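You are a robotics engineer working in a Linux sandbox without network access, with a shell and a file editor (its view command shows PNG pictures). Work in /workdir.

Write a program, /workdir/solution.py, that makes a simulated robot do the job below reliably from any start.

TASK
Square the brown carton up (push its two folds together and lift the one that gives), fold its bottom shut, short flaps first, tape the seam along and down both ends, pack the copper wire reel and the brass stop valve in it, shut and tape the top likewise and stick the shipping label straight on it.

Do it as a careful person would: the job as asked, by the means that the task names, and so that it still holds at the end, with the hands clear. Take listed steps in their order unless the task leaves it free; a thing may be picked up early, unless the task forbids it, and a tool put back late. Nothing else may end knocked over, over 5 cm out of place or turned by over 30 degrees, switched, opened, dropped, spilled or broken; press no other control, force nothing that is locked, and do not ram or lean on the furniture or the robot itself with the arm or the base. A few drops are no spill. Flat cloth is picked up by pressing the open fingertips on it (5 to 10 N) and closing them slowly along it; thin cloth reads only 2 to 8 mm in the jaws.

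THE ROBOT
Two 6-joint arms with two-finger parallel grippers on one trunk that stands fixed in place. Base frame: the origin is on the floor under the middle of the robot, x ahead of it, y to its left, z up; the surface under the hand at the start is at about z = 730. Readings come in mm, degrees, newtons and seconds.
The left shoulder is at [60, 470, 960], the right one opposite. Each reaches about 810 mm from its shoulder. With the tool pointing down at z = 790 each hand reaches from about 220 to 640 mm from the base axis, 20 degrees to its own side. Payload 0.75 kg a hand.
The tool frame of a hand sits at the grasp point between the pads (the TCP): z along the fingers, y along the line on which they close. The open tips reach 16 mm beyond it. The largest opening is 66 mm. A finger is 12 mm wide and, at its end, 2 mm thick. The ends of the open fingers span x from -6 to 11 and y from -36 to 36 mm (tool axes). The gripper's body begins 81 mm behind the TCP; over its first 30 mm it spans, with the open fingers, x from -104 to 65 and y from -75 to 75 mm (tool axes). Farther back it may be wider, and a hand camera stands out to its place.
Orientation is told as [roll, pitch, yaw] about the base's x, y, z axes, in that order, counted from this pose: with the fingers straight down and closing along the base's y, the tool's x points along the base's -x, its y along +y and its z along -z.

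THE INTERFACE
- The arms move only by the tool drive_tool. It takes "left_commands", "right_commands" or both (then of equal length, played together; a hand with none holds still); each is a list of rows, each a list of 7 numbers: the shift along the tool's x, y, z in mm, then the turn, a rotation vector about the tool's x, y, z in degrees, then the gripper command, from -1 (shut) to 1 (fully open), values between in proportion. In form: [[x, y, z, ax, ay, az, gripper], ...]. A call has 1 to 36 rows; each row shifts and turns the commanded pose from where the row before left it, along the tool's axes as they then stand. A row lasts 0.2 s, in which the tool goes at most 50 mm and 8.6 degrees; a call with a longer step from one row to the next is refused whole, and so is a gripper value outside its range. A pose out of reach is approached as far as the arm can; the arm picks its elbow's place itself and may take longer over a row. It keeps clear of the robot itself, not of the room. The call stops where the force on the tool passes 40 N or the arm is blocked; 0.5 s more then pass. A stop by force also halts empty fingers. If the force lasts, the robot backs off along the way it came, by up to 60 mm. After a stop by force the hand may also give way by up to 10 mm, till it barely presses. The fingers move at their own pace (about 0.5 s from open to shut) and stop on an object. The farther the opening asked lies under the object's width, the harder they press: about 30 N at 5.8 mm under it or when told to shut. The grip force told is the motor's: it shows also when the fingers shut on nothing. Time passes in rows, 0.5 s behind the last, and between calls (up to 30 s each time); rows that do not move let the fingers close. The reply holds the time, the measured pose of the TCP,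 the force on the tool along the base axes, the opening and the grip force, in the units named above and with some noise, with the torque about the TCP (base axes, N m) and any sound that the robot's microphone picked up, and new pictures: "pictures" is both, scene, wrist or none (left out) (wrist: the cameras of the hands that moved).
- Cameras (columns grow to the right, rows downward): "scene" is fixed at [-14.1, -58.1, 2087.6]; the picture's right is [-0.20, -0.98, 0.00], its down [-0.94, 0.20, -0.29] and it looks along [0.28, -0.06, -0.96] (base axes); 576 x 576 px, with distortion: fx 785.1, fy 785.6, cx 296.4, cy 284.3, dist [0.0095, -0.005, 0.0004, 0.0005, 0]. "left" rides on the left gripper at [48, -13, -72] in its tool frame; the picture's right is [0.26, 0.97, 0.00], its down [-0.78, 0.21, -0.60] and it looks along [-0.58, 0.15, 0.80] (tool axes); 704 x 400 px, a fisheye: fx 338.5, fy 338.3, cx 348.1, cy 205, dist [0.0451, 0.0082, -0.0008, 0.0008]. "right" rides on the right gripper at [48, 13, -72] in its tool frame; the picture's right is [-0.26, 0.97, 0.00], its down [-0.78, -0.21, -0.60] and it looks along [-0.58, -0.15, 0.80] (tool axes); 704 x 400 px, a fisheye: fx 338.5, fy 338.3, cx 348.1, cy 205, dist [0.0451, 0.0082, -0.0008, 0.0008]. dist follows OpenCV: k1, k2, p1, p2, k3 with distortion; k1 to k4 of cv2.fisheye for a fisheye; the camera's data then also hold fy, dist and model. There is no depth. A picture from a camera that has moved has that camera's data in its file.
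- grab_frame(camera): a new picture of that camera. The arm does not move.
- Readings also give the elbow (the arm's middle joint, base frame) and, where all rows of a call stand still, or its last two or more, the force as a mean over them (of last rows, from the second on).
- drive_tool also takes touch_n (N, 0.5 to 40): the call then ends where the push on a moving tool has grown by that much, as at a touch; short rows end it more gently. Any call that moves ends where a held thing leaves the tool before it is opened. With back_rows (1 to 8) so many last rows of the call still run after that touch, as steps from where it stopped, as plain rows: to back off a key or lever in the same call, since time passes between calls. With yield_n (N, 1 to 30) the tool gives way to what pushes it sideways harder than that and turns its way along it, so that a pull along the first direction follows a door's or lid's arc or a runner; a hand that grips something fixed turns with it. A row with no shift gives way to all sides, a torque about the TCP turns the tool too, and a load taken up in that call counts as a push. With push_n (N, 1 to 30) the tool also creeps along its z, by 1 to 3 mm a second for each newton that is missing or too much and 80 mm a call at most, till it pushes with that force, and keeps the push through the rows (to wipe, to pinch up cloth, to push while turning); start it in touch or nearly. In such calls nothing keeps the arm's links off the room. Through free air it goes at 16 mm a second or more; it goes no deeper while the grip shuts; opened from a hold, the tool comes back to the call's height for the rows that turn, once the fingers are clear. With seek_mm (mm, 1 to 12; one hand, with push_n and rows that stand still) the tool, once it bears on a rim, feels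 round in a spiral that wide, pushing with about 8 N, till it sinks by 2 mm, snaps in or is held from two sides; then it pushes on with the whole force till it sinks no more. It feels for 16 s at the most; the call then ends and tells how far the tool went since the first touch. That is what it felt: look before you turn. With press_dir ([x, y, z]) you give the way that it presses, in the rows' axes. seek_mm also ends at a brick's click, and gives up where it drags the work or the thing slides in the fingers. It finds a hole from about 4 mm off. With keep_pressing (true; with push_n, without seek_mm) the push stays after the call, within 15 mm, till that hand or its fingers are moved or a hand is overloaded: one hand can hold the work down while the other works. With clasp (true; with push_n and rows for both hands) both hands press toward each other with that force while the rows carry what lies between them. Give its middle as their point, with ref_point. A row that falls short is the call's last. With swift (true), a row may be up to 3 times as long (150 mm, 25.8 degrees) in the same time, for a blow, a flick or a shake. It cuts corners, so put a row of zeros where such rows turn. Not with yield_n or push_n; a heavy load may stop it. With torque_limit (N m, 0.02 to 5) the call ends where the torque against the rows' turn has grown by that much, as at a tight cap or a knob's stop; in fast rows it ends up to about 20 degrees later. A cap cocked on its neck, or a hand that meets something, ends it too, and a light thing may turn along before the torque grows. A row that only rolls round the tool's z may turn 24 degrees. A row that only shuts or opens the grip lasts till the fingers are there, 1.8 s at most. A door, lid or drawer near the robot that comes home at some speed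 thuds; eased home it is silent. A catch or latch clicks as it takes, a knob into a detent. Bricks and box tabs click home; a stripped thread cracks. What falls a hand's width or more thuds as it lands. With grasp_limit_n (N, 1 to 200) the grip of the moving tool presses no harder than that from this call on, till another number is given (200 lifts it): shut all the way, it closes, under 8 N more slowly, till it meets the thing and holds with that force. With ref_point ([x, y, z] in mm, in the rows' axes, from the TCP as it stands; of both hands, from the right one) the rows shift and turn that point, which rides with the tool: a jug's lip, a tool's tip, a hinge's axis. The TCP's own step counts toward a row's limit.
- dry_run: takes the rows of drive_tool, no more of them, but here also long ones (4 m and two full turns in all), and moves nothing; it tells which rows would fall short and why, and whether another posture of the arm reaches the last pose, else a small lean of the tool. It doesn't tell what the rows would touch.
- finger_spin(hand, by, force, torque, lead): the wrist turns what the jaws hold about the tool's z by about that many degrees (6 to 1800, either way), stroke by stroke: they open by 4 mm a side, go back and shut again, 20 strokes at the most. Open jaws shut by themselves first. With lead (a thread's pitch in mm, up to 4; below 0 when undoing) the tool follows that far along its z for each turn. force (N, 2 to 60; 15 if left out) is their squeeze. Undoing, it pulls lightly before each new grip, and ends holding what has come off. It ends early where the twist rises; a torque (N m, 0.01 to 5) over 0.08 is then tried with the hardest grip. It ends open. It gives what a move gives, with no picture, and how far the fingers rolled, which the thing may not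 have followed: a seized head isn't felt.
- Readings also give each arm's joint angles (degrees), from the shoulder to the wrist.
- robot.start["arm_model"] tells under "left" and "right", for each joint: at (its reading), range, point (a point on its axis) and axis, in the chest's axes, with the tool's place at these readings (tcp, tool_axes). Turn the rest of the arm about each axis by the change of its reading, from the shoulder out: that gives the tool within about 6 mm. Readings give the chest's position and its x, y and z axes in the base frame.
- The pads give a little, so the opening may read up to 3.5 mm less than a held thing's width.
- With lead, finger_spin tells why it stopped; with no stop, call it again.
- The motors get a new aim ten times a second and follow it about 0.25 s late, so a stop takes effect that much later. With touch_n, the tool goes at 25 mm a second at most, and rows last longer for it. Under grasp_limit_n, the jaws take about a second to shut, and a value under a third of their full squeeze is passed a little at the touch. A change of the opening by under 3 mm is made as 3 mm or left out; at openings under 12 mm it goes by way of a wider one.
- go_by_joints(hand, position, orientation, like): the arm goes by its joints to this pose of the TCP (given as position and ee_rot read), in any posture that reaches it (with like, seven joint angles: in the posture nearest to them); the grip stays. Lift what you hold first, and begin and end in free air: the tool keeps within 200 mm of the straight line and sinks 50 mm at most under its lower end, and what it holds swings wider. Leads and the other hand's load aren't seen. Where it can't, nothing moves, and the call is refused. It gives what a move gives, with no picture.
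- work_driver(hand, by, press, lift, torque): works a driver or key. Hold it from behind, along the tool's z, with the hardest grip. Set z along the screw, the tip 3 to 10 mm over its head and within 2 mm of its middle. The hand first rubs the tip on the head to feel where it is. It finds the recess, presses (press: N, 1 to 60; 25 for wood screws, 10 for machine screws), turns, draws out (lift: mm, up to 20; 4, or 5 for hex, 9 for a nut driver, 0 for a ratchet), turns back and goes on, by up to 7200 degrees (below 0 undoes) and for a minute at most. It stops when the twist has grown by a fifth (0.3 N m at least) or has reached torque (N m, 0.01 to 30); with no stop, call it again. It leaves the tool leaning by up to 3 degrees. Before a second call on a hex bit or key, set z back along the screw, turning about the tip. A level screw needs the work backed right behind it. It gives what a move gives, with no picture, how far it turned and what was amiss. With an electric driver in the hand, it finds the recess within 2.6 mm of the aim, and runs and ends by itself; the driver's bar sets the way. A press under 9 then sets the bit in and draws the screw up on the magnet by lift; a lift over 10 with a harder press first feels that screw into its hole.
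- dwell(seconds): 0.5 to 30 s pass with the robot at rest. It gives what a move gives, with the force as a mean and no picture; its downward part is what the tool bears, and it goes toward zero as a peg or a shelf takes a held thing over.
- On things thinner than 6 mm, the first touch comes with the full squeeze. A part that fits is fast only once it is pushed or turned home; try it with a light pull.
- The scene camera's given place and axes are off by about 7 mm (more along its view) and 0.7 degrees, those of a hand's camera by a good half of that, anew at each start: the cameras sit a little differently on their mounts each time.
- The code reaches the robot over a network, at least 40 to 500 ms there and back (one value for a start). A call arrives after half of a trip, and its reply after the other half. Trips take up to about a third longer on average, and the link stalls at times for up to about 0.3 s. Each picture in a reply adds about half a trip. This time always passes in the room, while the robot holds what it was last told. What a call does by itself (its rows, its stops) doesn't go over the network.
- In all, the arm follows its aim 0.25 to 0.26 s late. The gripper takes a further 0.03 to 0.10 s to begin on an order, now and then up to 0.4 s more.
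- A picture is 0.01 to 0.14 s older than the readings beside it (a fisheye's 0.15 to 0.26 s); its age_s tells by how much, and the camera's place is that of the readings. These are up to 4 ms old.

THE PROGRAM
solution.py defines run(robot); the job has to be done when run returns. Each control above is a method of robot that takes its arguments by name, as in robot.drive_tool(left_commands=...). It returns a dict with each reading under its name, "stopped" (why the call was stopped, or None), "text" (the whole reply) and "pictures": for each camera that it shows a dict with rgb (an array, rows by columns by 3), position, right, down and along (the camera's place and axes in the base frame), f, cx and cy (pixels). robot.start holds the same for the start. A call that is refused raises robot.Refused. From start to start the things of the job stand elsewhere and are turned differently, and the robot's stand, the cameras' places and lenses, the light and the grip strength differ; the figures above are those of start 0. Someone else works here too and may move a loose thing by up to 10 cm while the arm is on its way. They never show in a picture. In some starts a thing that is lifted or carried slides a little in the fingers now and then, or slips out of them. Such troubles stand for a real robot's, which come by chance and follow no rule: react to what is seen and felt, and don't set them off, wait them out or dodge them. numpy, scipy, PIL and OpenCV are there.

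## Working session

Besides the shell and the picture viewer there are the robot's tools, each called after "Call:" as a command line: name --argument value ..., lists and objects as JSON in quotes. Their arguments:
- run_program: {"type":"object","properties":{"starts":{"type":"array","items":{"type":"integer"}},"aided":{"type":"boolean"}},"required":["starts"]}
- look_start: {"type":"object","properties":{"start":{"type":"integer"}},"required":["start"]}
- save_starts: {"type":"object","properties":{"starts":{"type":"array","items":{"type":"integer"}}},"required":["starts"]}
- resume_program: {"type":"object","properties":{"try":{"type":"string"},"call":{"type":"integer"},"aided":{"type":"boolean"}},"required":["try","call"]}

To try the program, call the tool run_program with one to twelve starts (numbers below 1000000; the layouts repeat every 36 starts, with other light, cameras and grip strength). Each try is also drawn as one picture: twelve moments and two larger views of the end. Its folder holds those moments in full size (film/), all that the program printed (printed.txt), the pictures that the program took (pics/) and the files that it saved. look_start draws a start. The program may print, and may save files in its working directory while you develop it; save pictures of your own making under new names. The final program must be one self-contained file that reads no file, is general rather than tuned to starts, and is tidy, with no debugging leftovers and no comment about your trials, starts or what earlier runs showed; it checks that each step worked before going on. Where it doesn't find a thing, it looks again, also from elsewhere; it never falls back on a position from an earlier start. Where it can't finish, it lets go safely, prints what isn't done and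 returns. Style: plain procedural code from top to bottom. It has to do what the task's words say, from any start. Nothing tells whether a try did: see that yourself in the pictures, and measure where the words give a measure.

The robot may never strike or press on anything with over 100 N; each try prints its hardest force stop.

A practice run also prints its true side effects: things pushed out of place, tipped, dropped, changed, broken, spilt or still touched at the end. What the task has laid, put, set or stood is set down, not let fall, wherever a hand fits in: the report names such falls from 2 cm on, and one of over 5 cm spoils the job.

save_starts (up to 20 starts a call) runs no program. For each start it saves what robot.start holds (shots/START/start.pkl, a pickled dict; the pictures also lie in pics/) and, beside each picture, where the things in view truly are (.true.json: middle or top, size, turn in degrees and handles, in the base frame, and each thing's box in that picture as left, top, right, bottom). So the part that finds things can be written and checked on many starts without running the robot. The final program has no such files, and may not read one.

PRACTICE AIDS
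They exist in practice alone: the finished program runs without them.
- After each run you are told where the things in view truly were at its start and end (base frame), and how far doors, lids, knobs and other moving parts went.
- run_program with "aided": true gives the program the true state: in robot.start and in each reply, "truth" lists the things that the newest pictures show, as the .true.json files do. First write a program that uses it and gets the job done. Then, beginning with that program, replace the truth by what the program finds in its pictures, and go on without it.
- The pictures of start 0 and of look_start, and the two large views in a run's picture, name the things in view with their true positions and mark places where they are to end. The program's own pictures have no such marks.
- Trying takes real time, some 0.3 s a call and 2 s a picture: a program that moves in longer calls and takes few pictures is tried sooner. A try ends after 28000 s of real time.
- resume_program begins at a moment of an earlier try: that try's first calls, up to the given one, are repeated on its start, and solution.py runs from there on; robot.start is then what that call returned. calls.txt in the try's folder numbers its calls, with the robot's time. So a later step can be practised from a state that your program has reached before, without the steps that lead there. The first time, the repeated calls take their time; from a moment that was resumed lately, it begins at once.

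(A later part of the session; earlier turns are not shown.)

```bash
cd /workdir && cat src/a_base.py
```

```text
"""Erects a carton, tapes its bottom, packs it, tapes its top and labels it.

Lengths are in mm, angles in degrees, forces in N, places in the base frame. A pose is (position, axes);
a waypoint is a pose, with the force that the tool is to exert there as an optional third member.
"""
import re
from contextlib import suppress

import cv2
import numpy as np
from scipy.sparse import coo_matrix
from scipy.sparse.csgraph import connected_components
from scipy.spatial.transform import Rotation

X, Y, Z = np.eye(3)
LEFT, RIGHT = HANDS = ("left", "right")
SIDE = {LEFT: 1, RIGHT: -1}
OTHER = {LEFT: RIGHT, RIGHT: LEFT}
TABLE = 730.0
STATE = {}  # the robot, its last reply, and what has been found out about the room


class Trouble(Exception):
    """A step has not worked."""


# ---------------------------------------------------------------- geometry

def sin(angle):
    return np.sin(np.radians(angle))


def cos(angle):
    return np.cos(np.radians(angle))


def norm(v):
    return np.linalg.norm(v, axis=-1)


def unit(v):
    return np.asarray(v, float) / norm(v)[..., None]


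def heading(angle):
    return np.stack([cos(angle), sin(angle), 0 * cos(angle)], -1)


def azimuth(v):
    return np.degrees(np.arctan2(v[1], v[0]))


def wrap(angle, period=360):
    return (angle + period / 2) % period - period / 2


def rot(axis, angle):
    x, y, z = unit(axis)
    k = np.array([[0, -z, y], [z, 0, -x], [-y, x, 0]])
    return np.eye(3) + sin(angle) * k + (1 - cos(angle)) * k @ k


def frame(z, x):
    """Axes with this z, and with x as near to the given one as can be."""
    y = unit(np.cross(z, x))
    return np.column_stack([np.cross(y, unit(z)), y, unit(z)])


def moved(pose, shift):
    return (pose[0] + shift, *pose[1:])


def grid(*ranges):
    return np.stack(np.meshgrid(*ranges, indexing="ij"), -1).reshape(-1, len(ranges)).astype(float)


# ---------------------------------------------------------------- the arms

LINKS = np.array([[0, 0, 0], [0, 0, 0], [60, 0, 300], [0, 0, 200], [0, 0, 100], [0, 0, 0]], float)
LOWEST = np.array([-175, -104, 2, -175, -105, -175.0])
HIGHEST = np.array([175, 70, 178, 175, 126, 175.0])
STIFFNESS = np.array([1.2, 4.2, 3.8, 0.7, 1.3, 0.19])  # N m per degree
FARTHEST_LEAD = 50  # a command that lies much farther beyond the tool counts as a blocked arm
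DOWN = np.diag([-1.0, 1, -1])
TIP = np.array([2, 0, 16.0])
SHOULDER = {hand: (np.array([60.0, 470 * SIDE[hand], 960]), np.eye(3)) for hand in HANDS}  # as the readings have it
ARM = {hand: {} for hand in HANDS}
EMPTY = dict(held=None, carried=[], load=(0, TIP), point=TIP)  # what a hand holds, its outline, its weight, where it pushes


def chain(hand, q, shoulder=None):
    """The joints' points and axes, and the tool's pose, at the joint angles q."""
    (p, axes), points, directions = shoulder or ARM[hand]["shoulder"], [], []
    roll = -SIDE[hand] * Z
    for link, axis, angle in zip(LINKS, (roll, Y, Y, roll, Y, roll), q):
        p = p + axes @ link
        points.append(p)
        directions.append(axes @ axis)
        axes = axes @ rot(axis, angle)
    return np.array(points), np.array(directions), p + 200 * axes[:, 2], axes


def forward(hand, q, shoulder=None):
    return chain(hand, q, shoulder)[2:]


def inverse(hand, pose, near=None, shoulder=None):
    """Joint angles for a pose, in the posture nearest to near; None if it is too far."""
    p, axes = shoulder or ARM[hand]["shoulder"]
    w = (pose[0] - 200 * pose[1][:, 2] - p) @ axes
    d, upper, fore, crank = norm(w), np.hypot(60, 300), 300, np.arctan2(60, 300)
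    if not 60 < d < upper + fore - 0.5:
        return None
    q2 = np.arctan2(np.hypot(w[0], w[1]), w[2]) - np.arccos((upper**2 + d**2 - fore**2) / (2 * upper * d)) - crank
    q3 = np.pi - np.arccos((upper**2 + fore**2 - d**2) / (2 * upper * fore)) + crank
    m = (axes @ rot(Z, azimuth(w)) @ rot(Y, np.degrees(q2 + q3))).T @ pose[1]
    s = -SIDE[hand]
    q = np.degrees([s * np.arctan2(w[1], w[0]), q2, q3, s * np.arctan2(m[1, 2], m[0, 2]),
                    np.arccos(np.clip(m[2, 2], -1, 1)), s * np.arctan2(m[2, 1], -m[2, 0])])
    return q if near is None or np.abs(q - near).sum() <= np.abs(flipped(q) - near).sum() else flipped(q)


def flipped(q):
    """The other posture of the wrist for the same pose."""
    return np.r_[q[:3], wrap(q[3] + 180), -q[4], wrap(q[5] + 180)]


def slack(hand, q):
    """How far joint angles are from their limits, which hold for the readings."""
    read = q - ARM[hand]["offset"]
    return min(np.min(read - LOWEST), np.min(HIGHEST - read))


def within(hand, q, margin=0):
    return q is not None and slack(hand, q) > margin


def lever(hand, q, point):
    """The matrix that turns a force at a point of the tool into joint torques."""
    points, axes, p, tool = chain(hand, q)
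    return np.cross(axes, p + tool @ point - points) / 1000


def moments(hand, q):
    """The moments of the arm's own weight about its joints, in N m."""
    points, axes, _, tool = chain(hand, q)
    index = np.arange(6)[:, None]
    arms = (points[4] + tool @ [-15, 0, 80] - points
            + 0.7 * (points[4] - points) * (index < 3) + 0.8 * (points[2] - points) * (index < 2))
    return (np.cross(arms, -0.0118 * Z) * axes).sum(1)


def strain(hand, q, load):
    """The share of its strength that the shoulder needs to raise the arm with a load."""
    return (moments(hand, q)[1] - load[0] * lever(hand, q, load[1])[1, 2]) / 15.7


def droop(hand, q):
    """How far the joints sag under the arm's weight and its load, and their dead band."""
    moment, (weight, middle) = moments(hand, q), ARM[hand]["load"]
    sag = moment * [0, 0.1034, 0.068, 0.466, 0.339, 0] - weight * lever(hand, q, middle) @ Z / STIFFNESS
    return sag, np.array([0.14, 0.27 + 0.0483 * abs(moment[1]), 0.43, 0.22, 0.18, 0.2])


def read_joints(hand):
    """The joint angles as read, refined by the finer reading of the tool's pose."""
    reply = STATE["reply"]
    q = np.array(reply[hand + "_joint angles"])[[0, 1, 3, 4, 5, 6]]
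    axes = Rotation.from_euler("xyz", reply[hand + "_ee_rot"], degrees=True).as_matrix() @ DOWN
    fine = inverse(hand, (np.array(reply[hand + "_position"]), axes), q, SHOULDER[hand])
    return fine if fine is not None and np.abs(fine - q).max() < 0.5 else q


def joints(hand):
    return read_joints(hand) + ARM[hand]["offset"]


def actual(hand, point=TIP):
    """Where a point of the tool has got to."""
    p, axes = forward(hand, joints(hand))
    return p + axes @ point


def aimed(hand):
    return forward(hand, ARM[hand]["aim"])


def opening(hand):
    return STATE["reply"][hand + "_gripper_width"]


def call(control, **arguments):
    reply = getattr(STATE["robot"], control)(**arguments)
    STATE["reply"] = {**STATE["reply"], **reply}
    STATE["sounds"] += str(reply.get("heard") or "")
    return reply


def by_joints(hand, q):
    """Sends an arm to the joint angles q by its joints; tells whether it went."""
    arm = ARM[hand]
    read = q - arm["offset"] - droop(hand, q)[0]
    p, axes = forward(hand, read, SHOULDER[hand])
    try:
        call("go_by_joints", hand=hand, position=p.tolist(), like=np.insert(read, 2, 0).tolist(),
             orientation=Rotation.from_matrix(axes @ DOWN).as_euler("xyz", degrees=True).tolist())
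    except STATE["robot"].Refused:
        return False
    arm.update(aim=q, lead=np.zeros(6), push=np.zeros(3), command=(p, axes))
    return True


def anchor(hand):
    """Makes the commanded pose known, as that which keeps the arm where it is."""
    if not by_joints(hand, joints(hand)):
        ARM[hand].update(aim=joints(hand), lead=np.zeros(6), push=np.zeros(3),
                         command=forward(hand, read_joints(hand), SHOULDER[hand]))


def next_row(hand, q, push, lead):
    """The row that brings the soft arm to the joint angles q, pushing with the given force."""
    arm = ARM[hand]
    sag, band = droop(hand, q)
    if lead:
        arm["lead"] = np.clip(arm["lead"] + 2 * (q - arm["aim"]), -band, band)
    beyond = lever(hand, q, arm["point"]) @ push / STIFFNESS
    beyond *= FARTHEST_LEAD / max(1000 * norm(np.radians(beyond) @ lever(hand, q, np.zeros(3))), FARTHEST_LEAD)
    goal = forward(hand, q + arm["lead"] - arm["offset"] - sag + beyond, SHOULDER[hand])
    p, axes = arm["command"]
    shift = axes.T @ (goal[0] - p)
    turn = Rotation.from_matrix(axes.T @ goal[1]).as_rotvec(degrees=True)
    shift, turn = shift * 49.5 / max(norm(shift), 49.5), turn * 8.5 / max(norm(turn), 8.5)
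    arm.update(aim=q, push=push, command=(p + axes @ shift, axes @ Rotation.from_rotvec(turn, True).as_matrix()))
    return [*shift.tolist(), *turn.tolist(), float(np.clip(arm["jaws"] / 33 - 1, -1, 1))]


def paced(tracks):
    """The tracks with rows put in where a shoulder rises with little strength to spare."""
    angles = {hand: np.array([ARM[hand]["aim"]] + [q for q, _ in track]) for hand, track in tracks.items()}
    splits = np.max([-np.diff(way[:, 1]) / np.interp([strain(hand, q, ARM[hand]["load"]) for q in way[:-1]], [0.86, 0.98], [7, 1.2])
                     for hand, way in angles.items()], 0)
    return {hand: [(q, push) for before, (after, push), n in zip(angles[hand], track, splits)
                   for q in np.linspace(before, after, max(int(n), 0) + 2)[1:]] for hand, track in tracks.items()}


def play(tracks, lead=True):
    """Plays a list of (joint angles, push) for each hand, a row for each."""
    tracks = paced(tracks)
    while any(tracks.values()):
        rows = {hand + "_commands": [next_row(hand, q, push, lead) for q, push in track[:36]]
                for hand, track in tracks.items()}
        reply, played = call("drive_tool", **rows), 36
        cause = reply["stopped"] or "out of reach" * ("out of reach" in reply["text"])
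        if cause:
            for hand in HANDS:
                anchor(hand)
            if "left the tool" not in cause or any(ARM[hand]["held"] in ("gun", "reel", "valve") for hand in tracks):
                raise Trouble(f"a move was cut short ({cause})")
            played = int(re.search(r"\d+", cause)[0])
        tracks = {hand: track[played:] for hand, track in tracks.items()}


def count_rows(a, b, step, turn):
    angle = np.degrees(np.arccos(np.clip((np.trace(a[1].T @ b[1]) - 1) / 2, -1, 1)))
    return int(np.ceil(max(norm(b[0] - a[0]) / step, angle / turn, 1)))


def go(left=None, right=None, step=25, turn=5, still=0, lead=True):
    """Moves the hands together in straight lines through their waypoints; step and turn are a row's."""
    ways = {hand: [way] if isinstance(way, tuple) else way for hand, way in zip(HANDS, (left, right)) if way}
    last = {hand: (*aimed(hand), ARM[hand]["push"]) for hand in ways}
    tracks = {hand: [(ARM[hand]["aim"], ARM[hand]["push"])] for hand in ways}
    for waypoints in zip(*ways.values()):
        goal = {hand: (*waypoint, np.zeros(3))[:3] for hand, waypoint in zip(ways, waypoints)}
        rows = max(max(count_rows(last[hand], goal[hand], step, turn),
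                       int(np.ceil(norm(goal[hand][2] - last[hand][2]) / 3))) for hand in ways)
        for hand, track in tracks.items():
            a, b = last[hand], goal[hand]
            twist = Rotation.from_matrix(a[1].T @ b[1]).as_rotvec()
            for k in np.arange(1, rows + 1) / rows:
                pose = a[0] + k * (b[0] - a[0]), a[1] @ Rotation.from_rotvec(k * twist).as_matrix()
                q = inverse(hand, pose, track[-1][0])
                if not within(hand, q) or np.abs(q - track[-1][0]).max() > 60:
                    raise Trouble(f"the {hand} hand cannot reach {pose[0].round()}")
                track.append((q, a[2] + k * (b[2] - a[2])))
        last = goal
    play({hand: track[1:] + track[-1:] * still for hand, track in tracks.items()}, lead)


def set_jaws(hand, width, rows=3):
    """Opens or shuts the jaws with the arm at rest; with no rows, they move during the next move."""
    ARM[hand]["jaws"] = width
    if rows:
        play({hand: [(ARM[hand]["aim"], ARM[hand]["push"])] * rows})


def stick(tip, toward, slope, roll=0):
    """The pose with the fingertips at tip, pointing toward an azimuth and down by slope."""
    axes = frame(cos(slope) * heading(toward) - sin(slope) * Z, -sin(slope) * heading(toward) - cos(slope) * Z)
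    axes = axes @ rot(Z, roll)
    return tip - axes @ TIP, axes


# ---------------------------------------------------------------- keeping clear

def solid(middle, size, axes=np.eye(3)):
    return np.array(middle, float), axes, np.array(size, float) / 2


def shell(x0, x1, y0, y1, z0, z1, pitch=22):
    """Points on the surface of a block."""
    points = grid(*[np.linspace(a, b, int(np.ceil((b - a) / pitch)) + 1) for a, b in ((x0, x1), (y0, y1), (z0, z1))])
    return points[((points == [x0, y0, z0]) | (points == [x1, y1, z1])).any(1)]


FINGER = np.array([[x, y, z] for z in range(16, -53, -17)
                   for x in np.linspace(-3 - 0.37 * (16 - z), 8 + 0.32 * (16 - z), 3)
                   for y in (0, 2 + 0.37 * (16 - z))])
PALM = {hand: [shell(-25, 25, -76, 76, -99, -73), shell(-113, -60, -27, 27, -138, -93),
               shell(44, 65, -13 * SIDE[hand] - 14, -13 * SIDE[hand] + 14, -94, -72),
               shell(-60, -25, -20, 20, -133, -85), shell(-34, 34, -34, 34, -160, -100, 34)] for hand in HANDS}
ROOM = {"table": [solid((600, 0, TABLE - 100), (900, 3000, 200))], "beam": [solid((0, 0, 770), (350, 1400, 112))],
        "arm bases": [solid(p - 110 * Z, (110, 110, 100)) for p, _ in SHOULDER.values()],
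        "leaflets": [solid((662, 0, TABLE - 29), (120, 3000, 900), rot(Y, 29))]}


def obstacles(*without):
    return [block for name, blocks in ROOM.items() if name not in without for block in blocks]


def fingers(width):
    finger = FINGER + width / 2 * Y
    return [finger, finger * [1, -1, 1]]


def outline(hand, q, width=None, carried=None):
    """Points all over the arm, the hand and what it carries, and a radius for each."""
    points, _, p, axes = chain(hand, q)
    parts = PALM[hand] + (fingers(ARM[hand]["jaws"]) + ARM[hand]["carried"] if width is None else fingers(width) + carried)
    tool = np.vstack(parts) @ axes.T + p
    links = np.vstack([np.linspace(points[1], points[2], 7)[1:], np.linspace(points[2], points[4], 9),
                       p - 170 * axes[:, 2]])
    return np.vstack([tool, links]), np.r_[np.zeros(len(tool)), np.full(len(links), 40.0)]


def distance(points, block):
    beyond = np.abs((points - block[0]) @ block[1]) - block[2]
    return norm(np.maximum(beyond, 0)) + np.minimum(beyond.max(-1), 0)


def gap(points, radii, solids):
    return min((distance(points, block) - radii).min() for block in solids)


def arm_solids(hand, q):
    points, _, p, axes = chain(hand, q)
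    parts = [((0, 0, -28), (56, 90, 90)), ((20, 0, -86), (90, 152, 28)), ((-45, 0, -115), (140, 60, 55)),
             ((0, 0, -165), (76, 76, 130))]
    parts += [((part.max(0) + part.min(0)) / 2, np.ptp(part, axis=0)) for part in ARM[hand]["carried"]]
    links = [solid((a + b) / 2, (70, 70, norm(b - a) + 60), frame(b - a, np.cross(b - a, Z) + 1e-6))
             for a, b in (points[[1, 2]], points[[2, 4]])]
    return [solid(p + axes @ middle, size, axes) for middle, size in parts] + links


def joint_rows(hand, a, b):
    rows = 1
    while True:
        angles = np.linspace(a, b, rows + 1)
        poses = [forward(hand, q) for q in angles]
        if all(count_rows(u, v, 42, 7.5) == 1 for u, v in zip(poses, poses[1:])):
            return list(angles[1:])
        rows += 1 + rows // 8


def route(hand, a, b, solids):
    """Joint angles, row by row, that lead from a to b around the solids."""
    ends = [(points, gap(points, radii, solids)) for points, radii in (outline(hand, a), outline(hand, b))]

    def free(u, v):
        for q in np.linspace(u, v, int(np.abs(v - u).max() / 3) + 2):
            points, radii = outline(hand, q)
            if gap(points, radii, solids) < min(30, *[g - 3 + 0.15 * norm(points - end).max() for end, g in ends]):
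                return False
        return True

    def around(q):
        p, axes = forward(hand, q)
        home = unit((SHOULDER[hand][0] - p) * [1, 1, 0])
        near = [inverse(hand, (p + k * way, axes), q)
                for k in (50, 100, 160, 230) for way in (Z, -axes[:, 2], unit(Z + home), home)]
        return [q] + [c for c in near if within(hand, c, 4) and np.abs(c - q).max() < 70 and free(q, c)][:8]

    def length(way):
        return np.abs(np.diff(way, axis=0) * [2, 2, 2, 1, 1, 0.5]).max(1).sum()

    ways = [[a, b]]
    if not free(a, b):
        starts, goals, mean = around(a), around(b), (a + b) / 2
        high = [np.r_[mean[0] - back, lift, mean[3:]] for back in (0, 25, 50) for lift in ((-10, 80), (-35, 100))]
        ways = sorted(([a, u, v, b] for u in starts for v in goals), key=length)
        ways += sorted(([a, u, m, v, b] for u in starts[:5] for v in goals[:5] for m in high), key=length)
    for way in ways:
        if all(free(u, v) for u, v in zip(way[1:-2], way[2:-1])):
            return [q for u, v in zip(way, way[1:]) if norm(u - v) > 1e-6 for q in joint_rows(hand, u, v)] or [b]
    raise Trouble(f"there is no free way for the {hand} hand")


def sweep(ways):
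    """Plays ways of joint angles. Where a wrist is nearly straight, rows would lose the posture: joints take over."""
    bent = np.all([np.abs(way)[:, 4] > 9 for way in ways.values()], 0)
    for part in np.split(np.arange(len(bent)), np.flatnonzero(np.diff(bent)) + 1):
        if bent[part[0]]:
            play({hand: [(way[k], np.zeros(3)) for k in [*part, part[-1]]] for hand, way in ways.items()})
        elif not all(by_joints(hand, way[min(part[-1] + 1, len(way) - 1)]) for hand, way in ways.items()):
            raise Trouble("a wrist cannot turn over")


def travel(left=None, right=None):
    """Brings the hands through free air to poses or joint angles, together where their ways lie apart."""
    goals = {hand: inverse(hand, goal) if isinstance(goal, tuple) else np.array(goal, float)
             for hand, goal in zip(HANDS, (left, right)) if goal is not None}
    for hand, q in goals.items():
        if not within(hand, q):
            raise Trouble(f"a place is out of the {hand} hand's reach")
    room = obstacles()
    if len(goals) == 2:
        ways = {hand: route(hand, ARM[hand]["aim"], goals[hand], room) for hand in HANDS}
        rows = max(map(len, ways.values()))
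        ways = {hand: way + way[-1:] * (rows - len(way)) for hand, way in ways.items()}
        apart = [gap(*outline(LEFT, a), arm_solids(RIGHT, b)) for a, b in zip(ways[LEFT], ways[RIGHT])]
        if min(apart) > min(40, apart[0] - 3, apart[-1] - 3):
            return sweep(ways)
    for hand in sorted(goals, key=lambda h: -gap(*outline(h, goals[h]), arm_solids(OTHER[h], ARM[OTHER[h]]["aim"]))):
        sweep({hand: route(hand, ARM[hand]["aim"], goals[hand], room + arm_solids(OTHER[hand], ARM[OTHER[hand]]["aim"]))})


def wake(robot):
    STATE.update(robot=robot, reply=robot.start, sounds="", errors=np.zeros(42))
    for hand in HANDS:
        ARM[hand].update(offset=np.zeros(6), shoulder=SHOULDER[hand], jaws=66, **EMPTY)
        anchor(hand)
```

```bash
cd /workdir && cat src/d_plan.py
```

```text
# ---------------------------------------------------------------- the things
# The standing carton has its own axes: x along its seam, from the middle of its foot. Its sides, each with a flap,
# are numbered: 0 the far end, 1 the near end, 2 the left side, 3 the right side.

THINGS = {}  # the place of each thing
GOODS = {"reel": 53, "valve": 31}  # what is to be packed, and the width of its top rim
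RIM = 37.5  # how high that rim is
PACKED = {"reel": (22, 38), "valve": (12, 27)}  # how far from the carton's middle they go: out of the end flaps' swing
ROLLED = set()  # those of them that lie on their sides
GOODS_LOAD = 2, 30 * Z  # their weight, and where it hangs on the tool
BODIES = {"flat carton": [((75, 0, 7), (374, 254, 14))], "reel": [((0, 0, 19), (50, 50, 38))],
          "valve": [((0, 0, 14), (72, 28, 28)), ((0, 0, 35), (30, 30, 12))],
          "gun": [((-89, -17, 29), (130, 22, 34)), ((36, 8, 29), (100, 100, 58)), ((118, -38, 28), (72, 52, 56))],
          "label": [((0, 26, 37), (120, 118, 75)), ((0, 0, 73), (76, 114, 6))]}
UPSIDE_DOWN, UPRIGHT = 126.5, 52.5  # how high the middle of the walls stands
LABEL_Y = 26  # the label goes this far left of the seam
FIRM_X = 285  # from here on there is surely table
NEAREST_Y = 62  # a thing that lies farther right is in the way of the standing carton


def own(place, points):
    """Points that are given in a thing's own axes, in the base frame."""
    return place[:3] + np.array(points, float) @ rot(Z, place[3]).T


def body_points(name):
    return [shell(*np.column_stack([np.subtract(middle, np.divide(size, 2)), np.add(middle, np.divide(size, 2))]).ravel())
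            for middle, size in BODIES[name]]


def body(name, place):
    return [solid(own(place, middle), size, rot(Z, place[3])) for middle, size in BODIES[name]]


def note(name, place):
    THINGS[name], ROOM[name] = place, body(name, place)


def side_of(place, waist, side, shear=0):
    """The middle of a flap's hinge, and the way from there into the carton."""
    s = 1 - 2 * (side % 2)
    middle, inward = (112 * s * X, -s * heading(shear)) if side < 2 else (77 * s * heading(90 + shear), -s * Y)
    return own(place, middle + (waist + (46.5 if side < 2 else 50.5)) * Z), rot(Z, place[3]) @ inward


# ---------------------------------------------------------------- the ways of the hands

FOLD_EDGE = np.array([-3, 0, 16.0])  # the edge of the fingertips that bears on a fold
OFF_MIDDLE = 16  # the folds are held this much toward the bottom flaps
OPENING = [  # shear, squeeze, slope of the diagonal, height, lean of each hand, share of the way to where it is to stand
    (2, 15, 0, 0, 65, 65, 0), (10, 15, 4, 12, 65, 65, 0), (20, 14, 9, 28, 65, 65, 0), (40, 11, 16, 50, 60, 65, 0),
    (60, 8, 24, 68, 60, 65, 0), (75, 6, 15, 100, 42, 52, 0), (85, 6, 0, 150, 28, 40, 0.3), (105, 6, 0, 185, 22, 42, 0.7),
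    (135, 6, 0, 215, 20, 44, 1), (135, 12, 0, 230, 20, 44, 1), (135, 12, 0, 245, 15, 15, 1)]
GUN_GRIP = np.array([-36, 17, 34.0]), DOWN  # the gun's pose in the tool's axes
GUN_LOAD = 4.3, GUN_GRIP[0] + GUN_GRIP[1] @ [20, -8, 26]
ROLLER = np.array([141, -50.5, 28])
HELD_ROLLER = GUN_GRIP[0] + GUN_GRIP[1] @ ROLLER
LEANS = {LEFT: (0, -10, -20, 10, 20, -30, 30, -45, 45), RIGHT: (-20, -10, 0, -30)}  # for the reel and the valve
TAIL = {UPSIDE_DOWN: 48, UPRIGHT: 44}  # how far down the end walls the tape goes; the top's must not meet the bottom's


def whole(stages):
    return sum(stages.values(), [])


def unzip(pairs):
    return [pair[0] for pair in pairs], [pair[1] for pair in pairs]


def at_folds(middle, along, up, shear, squeeze, leans, wide=0, dip=0):
    """Both hands on the two folds that are pushed together."""
    span = np.sqrt(220**2 + 150**2 + 2 * 220 * 150 * cos(shear)) + shear / 30 + wide
    turns = [frame(s * cos(lean) * along - sin(lean) * up, -s * sin(lean) * along - cos(lean) * up)
             for s, lean in zip((1, -1), leans)]
    turns[0] = rot(np.cross(Z, turns[0][:, 2]), dip) @ turns[0]
    return [(middle - s * along * span / 2 - axes @ FOLD_EDGE - off * along, axes, s * squeeze * along)
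            for s, axes, off in zip((1, -1), turns, (20 * sin(dip), 0))]


def beside_folds(flat, height, wide):
    return at_folds(own(flat, [75, -OFF_MIDDLE, 4.6 + height]), heading(flat[3]), Z, 2, 0, (65, 65), wide)


def pressed(pair, *forces):
    """A pair of waypoints at which the hands also press down."""
    return [(p, axes, push - force * Z) for (p, axes, push), force in zip(pair, forces)]


def opening_way(flat, stand):
    """From the first push on the folds to the carton hanging over the place where it is to stand, open and overbent."""
    start, way = own(flat, [75, -OFF_MIDDLE, 4]), []
    for shear, squeeze, slope, height, *leans, share in OPENING:
        along = heading(flat[3] + share * (-90 - flat[3]))
        way.append(at_folds(start + share * (stand[:3] - start) * [1, 1, 0] + height * Z, cos(slope) * along + sin(slope) * Z,
                            cos(slope) * Z - sin(slope) * along, shear, squeeze, leans))
    return way


def standing_way(place):
    """Turns the open carton bottom up, sets it down and lets it spring back."""
    over, along = place[:3] + 253 * Z, heading(place[3] - 141)
    up, seat = np.cross(Z, along), place[:3] + (UPSIDE_DOWN + OFF_MIDDLE) * Z
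    return ([at_folds(over, -Y, rot(Y, roll) @ Z, 135, 12, (15 - roll / 9,) * 2) for roll in (45, 90)],
            [at_folds(seat + height * Z, along, up, 135, 10, (-8, 8), 0, dip) for height, dip in ((50, 0), (15, 9), (1, 9))],
            [at_folds(seat + height * Z, along, up, shear, 0, (-8, 8), 0, dip)
             for shear, height, dip in ((135, 1, 9), (105, 1, 9), (88, 10, 15), (85, 90, 20))])


def drag_way(hand, flat, goal, point):
    """Upright fingers that press on a point of the flat carton and slide it to the goal."""
    places = np.linspace(flat, goal, 5)
    rows = [(flat, 90, 0), (flat, 20, 0), (flat, 10, 3), *[(place, 10, 10) for place in places], (goal, 10, 0), (goal, 90, 0)]
    axes = rot(np.cross(Z, SHOULDER[hand][0] - flat[:3]), 7) @ DOWN
    return [(own(place, [*point, height]) - axes @ TIP, axes, -press * Z) for place, height, press in rows]


def inner_finger(hinge, inward, tip, slope, turn, push):
    """The hand across a wall, pointing out of the carton, with the tip of its inner finger at a point."""
    axes = frame(-cos(slope) * inward - sin(slope) * Z, turn * np.cross(Z, inward))
    tip = hinge + tip[0] * inward + tip[1] * Z - 33 * (sin(slope) * inward - cos(slope) * Z)
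    return tip - axes @ TIP, axes, -push * Z


def short_flap_way(hinge, inward, turn):
    """Folds an end flap in with the back of the inner finger; then the jaws straddle the wall and overbend it."""
    way = []
    for angle, reach, slope, off, push in ((0, 58, 50, 32, 0), (0, 58, 55, 8, 0), (0, 58, 55, 0, 3), (15, 58, 55, 0, 5),
                                           (30, 58, 55, 0, 6), (50, 58, 65, 0, 6), (70, 52, 75, 0, 7), (90, 48, 80, 0, 8)):
        along, out = np.array([sin(angle), cos(angle)]), np.array([-cos(angle), sin(angle)])
        flank = np.array([cos(slope - 20), sin(slope - 20)])
        tip = reach * along if angle + slope > 110 else 76 * along - (76 - reach) * flank + off * flank[::-1] * [-1, 1]
        way.append(inner_finger(hinge, inward, tip + 2 * out + 2 * np.array([-sin(slope), cos(slope)]), slope, turn, push))
    return way + [inner_finger(hinge, inward, tip, slope, turn, push)
                  for tip, slope, push in (((45.5, -28), 80, 8), ((52, 30), 75, 0), ((60, 100), 70, 0))]


def long_flaps_way(place, waist, shear, angles):
    """Both hands fold the side flaps in, from the angles at which they stand; in the last row they let go."""
    way = []
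    for share, off, push in ((0, 35, 0), (0, 6, 0), (0.15, 0, 2), (0.35, 0, 4), (0.55, 0, 5), (0.75, 0, 7), (1, 0, 8), (1, 0, 11),
                             (1, 70, 0)):
        way.append([])
        for side, first, x in zip((2, 3), np.minimum(angles, 45), (-60, -46)):
            hinge, inward = side_of(place, waist, side, shear)
            angle = first + share * (90 - first)
            out = sin(angle) * Z - cos(angle) * inward
            tip = hinge + x * heading(place[3]) + 58 * (cos(angle) * Z + sin(angle) * inward) + (2 + off) * out
            way[-1].append((*stick(tip, azimuth(inward), 30 + min(angle, 0) / 2), -push * out))
    return way


def spread_way(place):
    """Both hands bend the side flaps of the top outward."""
    way = []
    for angle, off, push in ((0, 40, 0), (0, 6, 0), (10, 0, 2), (25, 0, 3), (40, 0, 4), (55, 0, 4), (40, 0, 0), (25, 0, 0),
                             (20, 40, 0)):
        way.append([])
        for side in (2, 3):
            hinge, inward = side_of(place, UPRIGHT, side)
            rim = hinge + 76 * (cos(angle) * Z - sin(angle) * inward) + 2 * (sin(angle) * Z + cos(angle) * inward)
            flank, up = cos(35) * inward - sin(35) * Z, cos(35) * Z + sin(35) * inward
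            tip = rim + 18 * flank + off * up + 6 * (sin(55) * inward + cos(55) * Z)
            way[-1].append((*stick(tip, azimuth(inward), 55), -push * up))
    return way


def gun_lifting_way(gun, grip, shift):
    """From the gun lying flat to the gun on edge in the air. Its nose bears on the table till it is on edge;
    first it slides there by a shift of its place."""
    way = []
    for roll, pitch, lift, share in ((0, 0, 0, 0), (5, 5, 0, 0.1), (15, 8, 0, 1), (35, 17, 0, 1), (55, 25, 0, 1), (75, 33, 0, 1),
                                     (90, 38, 0, 1), (90, 38, 20, 1), (90, 38, 130, 1)):
        axes, foot = rot(Z, gun[3] + share * shift[3]) @ rot(Y, pitch) @ rot(X, roll), ROLLER * [1, 1, 0]
        origin = own(gun, foot) + share * shift[:3] + (lift + 11 * np.sqrt(1 - min(axes[2, 2]**2, 1))) * Z - axes @ foot
        way.append((origin - axes @ grip[1].T @ grip[0], axes @ grip[1].T))
    return way


def strip_way(place, waist, pry=22):
    """The stages of laying a strip from the far end to the near one. To press the roller on a wall the hand rolls
    by pry against the handle, for the jaws bear the more twist the farther they are pried open."""
    top, onward, low = own(place, (waist + 52.5) * Z), -heading(place[3]), -TAIL[waist]
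    stages = dict(  # the roller along the seam and over the top, the gun's lean, the push along the seam and down, the roll
        coming=[(-165, 30, 15, 0, 0, 0), (-150, low, 15, 0, 0, 0), (-135, low, 12, 0, 0, 0)],
        starting=[(-126.5, low, 12, 5, 0, -pry)],
        rising=[(-126.5, -10, 12, 5, 0, -pry - 3), (-127, -8, 12, 1, 0, 0), (-128, 2, 14, 1, 0, 0), (-125, 12, 17, 0, 0, 0),
                (-116, 18, 20, 0, 0, 0), (-106, 18, 25, 0, 0, 0)],
        first=[(-102, 12.5, 27, 0, 5, 0), (-60, 12.5, 35, 0, 6, 0), (-30, 12.5, 40, 0, 6, 0)],
        second=[(40, 12.5, 45, 0, 7, 0), (100, 12.5, 45, 0, 7, 0)],
        rounding=[(116, 12.5, 48, 0, 7, 0), (125, 12.5, 57, 0, 0, 0), (134, 5, 58, 0, 0, 0), (137, -12, 58, 0, 0, 0)],
        bearing=[(128, -12, 58, -5, 0, pry)],
        falling=[(128, low + 4, 58, -5, 0, pry + 3)],
        cutting=[(128, low + 4, lean, -5, 0, pry + 3) for lean in (48, 43, 38, 32)],
        leaving=[(128, low, 44, 0, 0, 0), (158, low, 44, 0, 0, 0), (160, 50, 35, 0, 0, 0)])

    def waypoint(along, height, lean, push, press, roll):
        axes = frame(np.cross(Z, onward), -cos(lean) * Z - sin(lean) * onward) @ GUN_GRIP[1].T
        return (top + along * onward + height * Z - axes @ HELD_ROLLER, rot(np.cross(Z, onward), roll) @ axes,
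                push * onward - press * Z)

    return {name: [waypoint(*row) for row in stage] for name, stage in stages.items()}


def holding_way(place, waist):
    """The stages of the left hand, which holds the flaps shut ahead of the roller and the carton still behind it."""
    stages = dict(ahead=[(-60, 12, 11, 5), (-60, -11, 11, 5), (-60, -11, 5, 9)],
                  yielding=[(-60, -11, 13, 0), (-60, 60, 30, 0), (-20, 90, 30, 0)],
                  behind=[(30, 60, 30, 0), (30, 0, 20, 0), (30, 0, 5, 3), (30, 0, 5, 13)], leaving=[(30, 0, 15, 0), (30, 130, 85, 0)])
    return {name: [(*stick(own(place, [x, y, waist + 52.5 + z]), place[3] - 90, 30), -press * Z) for x, y, z, press in stage]
            for name, stage in stages.items()}


def clasp(pivot, yaw, turned, squeeze=0, off=0):
    """Both hands on the side walls: the left one is a pivot, the open right one turns the top toward the robot."""
    across, pair = heading(yaw + 90), []
    for s, angle, slope in ((1, 180, 15), (-1, 90 + turned, turned / 6)):
        down = rot(across, -angle) @ Z
        axes = frame(sin(slope) * down - s * cos(slope) * across, down)
        bearing = [2.5 - 5.5 * min(slope / 5, 1), 0, 16]
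        pair.append((pivot + s * (79 + off) * across - axes @ bearing, axes, -s * squeeze * across))
    return pair


def carrying_way(start, end, turn):
    """Takes the carton at one pivot, turns it by 0 or 90 degrees and sets it down; start and end are the pivot's places."""
    def at(pivot, height, *state):
        return clasp(pivot[:3] + height * Z, pivot[3], *state)

    first = 90 - turn
    carrying = ([at(end, TABLE + 205 - end[2], turned, 9) for turned in range(0, 91, 15)] if turn else
                [at(pivot, 20, 90, 9) for pivot in np.linspace(start, end, 4)])
    return ([at(start, 25, first, 0, 40), at(start, 0, first, 0, 8)],
            [at(start, height, first, 9) for height in (0, 0, 20)], carrying + [at(end, 15, 90, 9)],
            [at(end, -2, 90, 9), at(end, -2, 90), at(end, 0, 90, 0, 10), at(end, 20, 90, 0, 40)])


def shifted(place, point):
    return np.r_[own(place, point), place[3]]


def shifting_way(place, work, waist):
    return carrying_way(shifted(place, (waist + 40) * Z), shifted(work, (waist + 40) * Z), 0)


def tipping_way(place, work):
    """From bottom up to lying on the near end, a little short of the work place."""
    return carrying_way(shifted(place, (UPSIDE_DOWN + 18) * Z), shifted(work, [-30, 0, 114]), 90)


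def righting_way(place, work):
    """From lying on the near end to upright at the work place."""
    return carrying_way(shifted(place, [41, 0, 164]), shifted(work, [-50, 0, UPRIGHT + 41]), 90)


def hold(name):
    """How wide a thing is where it is taken, and how high over its foot that is: an upright one by its rim."""
    return (44, 16) if name in ROLLED else (GOODS[name], RIM)


def grasp_way(name, foot, turn, lean, slant=0, heights=(85, 20, 0)):
    """The hand comes down on the reel or the valve, which is at foot: plumb, or with a slant of 1 along its fingers."""
    axes = rot(Z, turn) @ rot(Y, lean) @ DOWN
    up = slant * -axes[:, 2] + (1 - slant) * Z
    return [(foot[:3] + (RIM * Z + height * up if height else hold(name)[1] * Z) - axes @ (TIP - 7 * Z), axes) for height in heights]


def pinch(tip, toward):
    """The left hand on the end of the label, which runs toward an azimuth; the hand itself stands askew to it."""
    axes = stick(tip, toward, 22, 90)[1]
    axes = axes @ rot(Y, -18)
    return tip - axes @ TIP, axes


def peeling_way(label):
    """The left hand comes to the overhanging end of the label, and draws the label off the feeder."""
    return [pinch(own(label, [0, y - 57, z + 75]), label[3] + 90)
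            for y, z in ((-35, 110), (-25, 55), (-15, 8), (-5, 2), (15, -4), (0, 0), (-25, 6), (-55, 20), (-75, 52), (-100, 90),
                         (-100, 120))]


def label_way(place, aside=0, askew=0):
    """The left hand lowers the label, far end first, and in the last three rows draws back from under it.
    The label may sit aside and askew in the jaws."""
    return [pinch(own(place, [x, LABEL_Y - aside, UPRIGHT + 52.5 + z]), place[3] - askew)
            for x, z in ((-22, 110), (-22, 66), (-22, 56), (-29, 42), (-36, 26), (-40, 12), (-41, 6), (-41, 13), (-64, 15), (-68, 70))]


def dabbing_way(place):
    """The right hand presses the label on spot by spot; on the third spot it waits for the left one to let go."""
    spots = [(x, 0) for x in (46, 19, -8, -21, -34, -48, 5, 32, 57)] + [(x, y) for y in (28, -28) for x in range(-48, 58, 21)]
    rows = [(46, 0, 70, 0)] + [(x, y, z, press) for x, y in spots for z, press in ((12, 0), (0, 5), (0, 5), (12, 0))]
    return [(*stick(own(place, [x, LABEL_Y + y, UPRIGHT + 55.5 + z]), place[3] + 90, 55), -press * Z) for x, y, z, press in rows]


# ---------------------------------------------------------------- choosing places

AMPLE = 25


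def follow(hand, way):
    """Joint angles along a way, in the posture that stays farthest from the limits, and how far that is in mm."""
    first, runs = inverse(hand, way[0]), []
    for q in () if first is None else (first, flipped(first)):
        run = [q]
        for pose in way[1:]:
            run.append(inverse(hand, pose, run[-1]))
            if run[-1] is None:
                return None, -1
        steady = 100 - np.abs(np.diff(run, axis=0, prepend=[q])).max()
        runs.append((run, 4 * min(slack(hand, run), np.abs(run)[:, 4].min(), steady, 15)))
    return max(runs, key=lambda pair: pair[1], default=(None, -1))


def margins(hand, way, width, solids, carried=()):
    """How much room an arm has along a way: to the limits of its joints, of its reach, and to the solids."""
    yield 604 - max(norm(pose[0] - 200 * pose[1][:, 2] - SHOULDER[hand][0]) for pose in way)
    run, play_left = follow(hand, way)
    yield play_left
    for q in run or ():
        yield gap(*outline(hand, q, width, list(carried)), solids)


def pair_margins(pairs, widths, solids):
    for hand, way, width in zip(HANDS, unzip(pairs), widths):
        yield from margins(hand, way, width, solids)


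def roomiest(options, room_for, ample):
    """The first option that leaves ample room, or else the one that leaves the most; and how much that is."""
    most, chosen = 0, None
    for option in options:
        least = ample
        for margin in room_for(option):
            least = min(least, margin)
            if least <= most:
                break
        if least > most:
            most, chosen = least, option
        if most >= ample:
            break
    return chosen, most


def choose(options, room_for, purpose, ample=AMPLE):
    chosen, _ = roomiest(options, room_for, ample)
    if chosen is None:
        raise Trouble(f"there is no room {purpose}")
    return chosen


def entry(hand, way):
    """The joint angles from which a hand can follow a way."""
    run, play_left = follow(hand, way)
    if play_left <= 0:
        raise Trouble(f"a place is out of the {hand} hand's reach")
    return run[0]


def approach(left=None, right=None):
    """Brings the hands to where their ways begin."""
    travel(*[way and entry(hand, way) for hand, way in zip(HANDS, (left, right))])


def by_nearness(places, near, weights=(1, 1, 0, 4)):
    return places[np.argsort(norm((places - near) * weights), kind="stable")]


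def carried_gun(grip):
    return [part @ grip[1].T + grip[0] for part in body_points("gun")]


def best_lifting_way(gun, grip):
    def room_for(way):
        yield from margins(RIGHT, way, 20, obstacles("table", "gun", "unknown", "leaflets"))
        yield from margins(RIGHT, way[2:], 20, ROOM["carton"], carried_gun(grip))
        yield from (margin + 15 for margin in margins(RIGHT, way[2:], 20, obstacles("table", "gun"), carried_gun(grip)))

    shifts = by_nearness(grid(np.arange(-175, 30, 25), np.arange(-60, 250, 30), [0], np.arange(0, -41, -10)), np.zeros(4))
    return choose([gun_lifting_way(gun, grip, shift) for shift in shifts], room_for, "to lift the gun")


def end_flap_margins(place, waist, solids):
    for side in (0, 1):
        yield max(min(margins(RIGHT, short_flap_way(*side_of(place, waist, side), turn), 66, solids)) for turn in (1, -1))


def work_margins(place, waist):
    """The room for all that is done to the carton at a place, with that side up."""
    solids = obstacles("table", "beam", "flat carton", "carton")
    yield from (place[0] - FIRM_X - 90, gap(own(place, shell(-114, 114, -79, 79, 0, 100)), 0, solids) + 5)
    yield from margins(LEFT, whole(holding_way(place, waist)), 0, solids)
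    strip = whole(strip_way(place, waist))
    yield from margins(RIGHT, strip, 20, obstacles("table", "beam", "flat carton", "carton", "gun"), carried_gun(GUN_GRIP))
    yield 600 * (1.055 - max(strain(RIGHT, q, GUN_LOAD) for q in follow(RIGHT, strip)[0] or [ASIDE]))
    yield from pair_margins(long_flaps_way(place, waist, 0, (0, 0)), (0, 0), solids)
    if waist == UPSIDE_DOWN:
        yield from pair_margins(sum(tipping_way(place, place), []), (0, 50), solids)
    else:
        yield from margins(LEFT, label_way(place), 10, solids)
        yield from (margin + 6 for margin in margins(LEFT, label_way(place), 10, ROOM["beam"]))


def work_place(waist):
    places = grid(np.arange(FIRM_X + 115, 470, 15), np.arange(-200, -30, 15), [TABLE], [-5, 0, 5, 10])
    return choose(by_nearness(places, [415, -110, TABLE, 0]), lambda place: work_margins(place, waist), "for the carton")


def standing_place(work):
    """Where the carton is first stood up and has its end flaps folded."""
    solids = obstacles("table", "flat carton", "carton")

    def room_for(place):
        yield gap(own(place, shell(-150, 150, -85, 85, 0, 100)), 0, solids) + 5
        yield from pair_margins(sum(standing_way(place), []), (40, 40), solids)
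        place = place + [0, 0, 0, 6]
        yield from end_flap_margins(place, UPSIDE_DOWN, solids)
        yield from pair_margins(sum(shifting_way(place, work, UPSIDE_DOWN), []), (0, 50), solids)

    places = grid(np.arange(FIRM_X + 95, 450, 15), np.arange(-230, -30, 15), [TABLE], [15, 20, 25, 30])
    return choose(by_nearness(places, [400, -120, TABLE, 25]), room_for, "to stand the carton up", 18)


def packing_place(start):
    """Where the carton is to stand once it is turned over."""
    solids = obstacles("table", "beam", "carton")

    def room_for(place):
        yield gap(own(place, shell(-145, 114, -79, 79, 0, 100)), 0, solids) + 5
        yield from pair_margins(spread_way(place), (0, 0), solids)
        for way in righting_way(shifted(place, -6 * X), place), tipping_way(start, place):
            yield from (margin + 8 for margin in pair_margins(sum(way, []), (0, 50), solids))
        yield from end_flap_margins(place, UPRIGHT, solids)
        yield from work_margins(place, UPRIGHT)

    places = grid(np.arange(FIRM_X + 115, 450, 15), np.arange(-160, -60, 10), [TABLE], [0, 5])
    return choose(by_nearness(places, [FIRM_X + 115, -142, TABLE, 5]), room_for, "to pack the carton", 16)


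def best_grasp(hand, name, foot, leans):
    """The turn, the lean and the slant with which a hand best comes down on a thing at foot, and the room that it has."""
    def room_for(option):
        way = grasp_way(name, foot, *option)
        q = inverse(hand, way[-1])
        yield -1 if q is None else np.interp(strain(hand, q, GOODS_LOAD), [0.955, 0.975, 1.03, 1.05], [15, 8, 6, 0])
        yield from margins(hand, way, 66, solids)

    solids, bearing = obstacles("table", name), azimuth(foot[:3] - SHOULDER[hand][0])
    turns = [bearing + s * turn for turn in range(0, 170, 24) for s in (1, -1)[:1 + (turn > 0)]]
    if name in ROLLED:
        turns = [foot[3] + turn for turn in (0, 180, 15, -15, 195, 165)]
    return roomiest([(turn, lean, slant) for lean in leans for slant in range(1 + (abs(lean) > 25 or lean > 0)) for turn in turns], room_for, 15)


def lifting_shift(name, hand, way):
    """How far aside a thing is to be lifted, so that it clears what overhangs it."""
    points, solids = own(THINGS[name], np.vstack(body_points(name))), obstacles("table", name)

    def room_for(shift):
        yield from (30 + gap(points + shift + height * Z, 0, solids) for height in (20, 50, 80))
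        yield from (38 + margin for margin in margins(hand, [moved(pose, shift) for pose in way[:2]], hold(name)[0], solids))

    return choose([0 * X, *20 * heading(np.arange(0, 360, 45))], room_for, f"to lift the {name}", 39)


def packing_way(name, inside, lean):
    """Into the carton, diagonally across from what is inside. The hand keeps its lean, so that the thing stays upright."""
    place = CARTON["place"]
    goals = [shifted(place, [*corner * PACKED[name], 6]) for corner in grid([1, -1], [1, -1])]
    for foot in inside.values():
        goals = [max(goals, key=lambda goal: norm(goal[:2] - foot[:2]))]
    ways = [grasp_way(name, goal, place[3] + turn, lean, 0, (205, 60, 25, 0)) for goal in goals for turn in range(0, 360, 15)]
    return choose(ways, lambda way: (margin + 6 for margin in margins(RIGHT, way, min(hold(name)[0] + 16, 66), obstacles("table"))),
                  f"to pack the {name}", 13)


def relay_place(name, lean):
    """Where the left hand, with this lean, can set a thing down for the right one to take it; None if nowhere."""
    solids = obstacles("table", name)

    def room_for(foot):
        yield gap(foot[:3] + 20 * Z, 38, solids)
        yield best_grasp(RIGHT, name, foot, LEANS[RIGHT])[1]
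        yield best_grasp(LEFT, name, foot, [lean])[1]

    feet = grid(np.arange(FIRM_X + 30, 430, 15), np.arange(NEAREST_Y + 5 - 24 * ("carton" in ROOM), 145, 12), [TABLE],
                (0, 45, 90, 135) if name in ROLLED else [0])
    return roomiest(by_nearness(feet, feet[0] + [0, 14, 0, 0], (1, 1, 0, 0)), room_for, 13)[0]


def squaring_margins(flat, stand, solids):
    yield from own(flat, [[-120, -OFF_MIDDLE, 0], [270, -OFF_MIDDLE, 0]])[:, 0] - FIRM_X
    yield from pair_margins([beside_folds(flat, 60, 20), beside_folds(flat, 0, 20)] + opening_way(flat, stand), (40, 40), solids)


def squaring_place(flat, stand):
    """The nearest place to square the flat carton up, to which it can be slid without meeting anything."""
    solids, points = obstacles("table", "flat carton"), shell(-112, 262, -127, 127, 7, 7)
    now = min(gap(own(flat, points), 0, solids), 10)

    def room_for(goal):
        yield AMPLE * (own(goal, points)[:, 1].max() <= max(own(flat, points)[:, 1].max(), THINGS["label"][1]))
        for place in np.linspace(goal, flat, 5)[:-1]:
            yield 15 + gap(own(place, points), 0, solids) - now
        yield from squaring_margins(goal, stand, solids)

    places = grid(np.arange(310, 470, 10), np.arange(-220, 30, 10), [TABLE], np.arange(-115, -60, 5))
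    return choose(by_nearness(places, flat, (1, 1, 0, 3)), room_for, "to square the carton", 15)


def sliding_ways(flat, goal):
    """Where the flat carton is slid next, and the hands' ways. If both cannot get at it, the right one brings it nearer."""
    def best_way(hand, goal, points):
        return roomiest([drag_way(hand, flat, goal, point) for point in points],
                        lambda way: margins(hand, way, 0, obstacles("table", "flat carton")), 8)

    left, left_room = best_way(LEFT, goal, [(x, y) for y in (0, -35, -90, -110) for x in (-50, -90)])
    right, right_room = best_way(RIGHT, goal, [(x, y) for y in (0, -35, 35) for x in (220, 180, 150)])
    shift = np.r_[own(goal, 75 * X) - own(flat, 75 * X), 0]
    if min(left_room, right_room) > 5 * (norm(shift) > 20):
        return goal, {LEFT: left, RIGHT: right}
    partway = flat + shift * np.clip(50 / (norm(shift) + 1), 0.5, 1)
    right = best_way(RIGHT, partway, [(75, 0), (120, 0)])[0]
    if right is None:
        raise Trouble("there is no room to slide the carton")
    return partway, {RIGHT: right}
```

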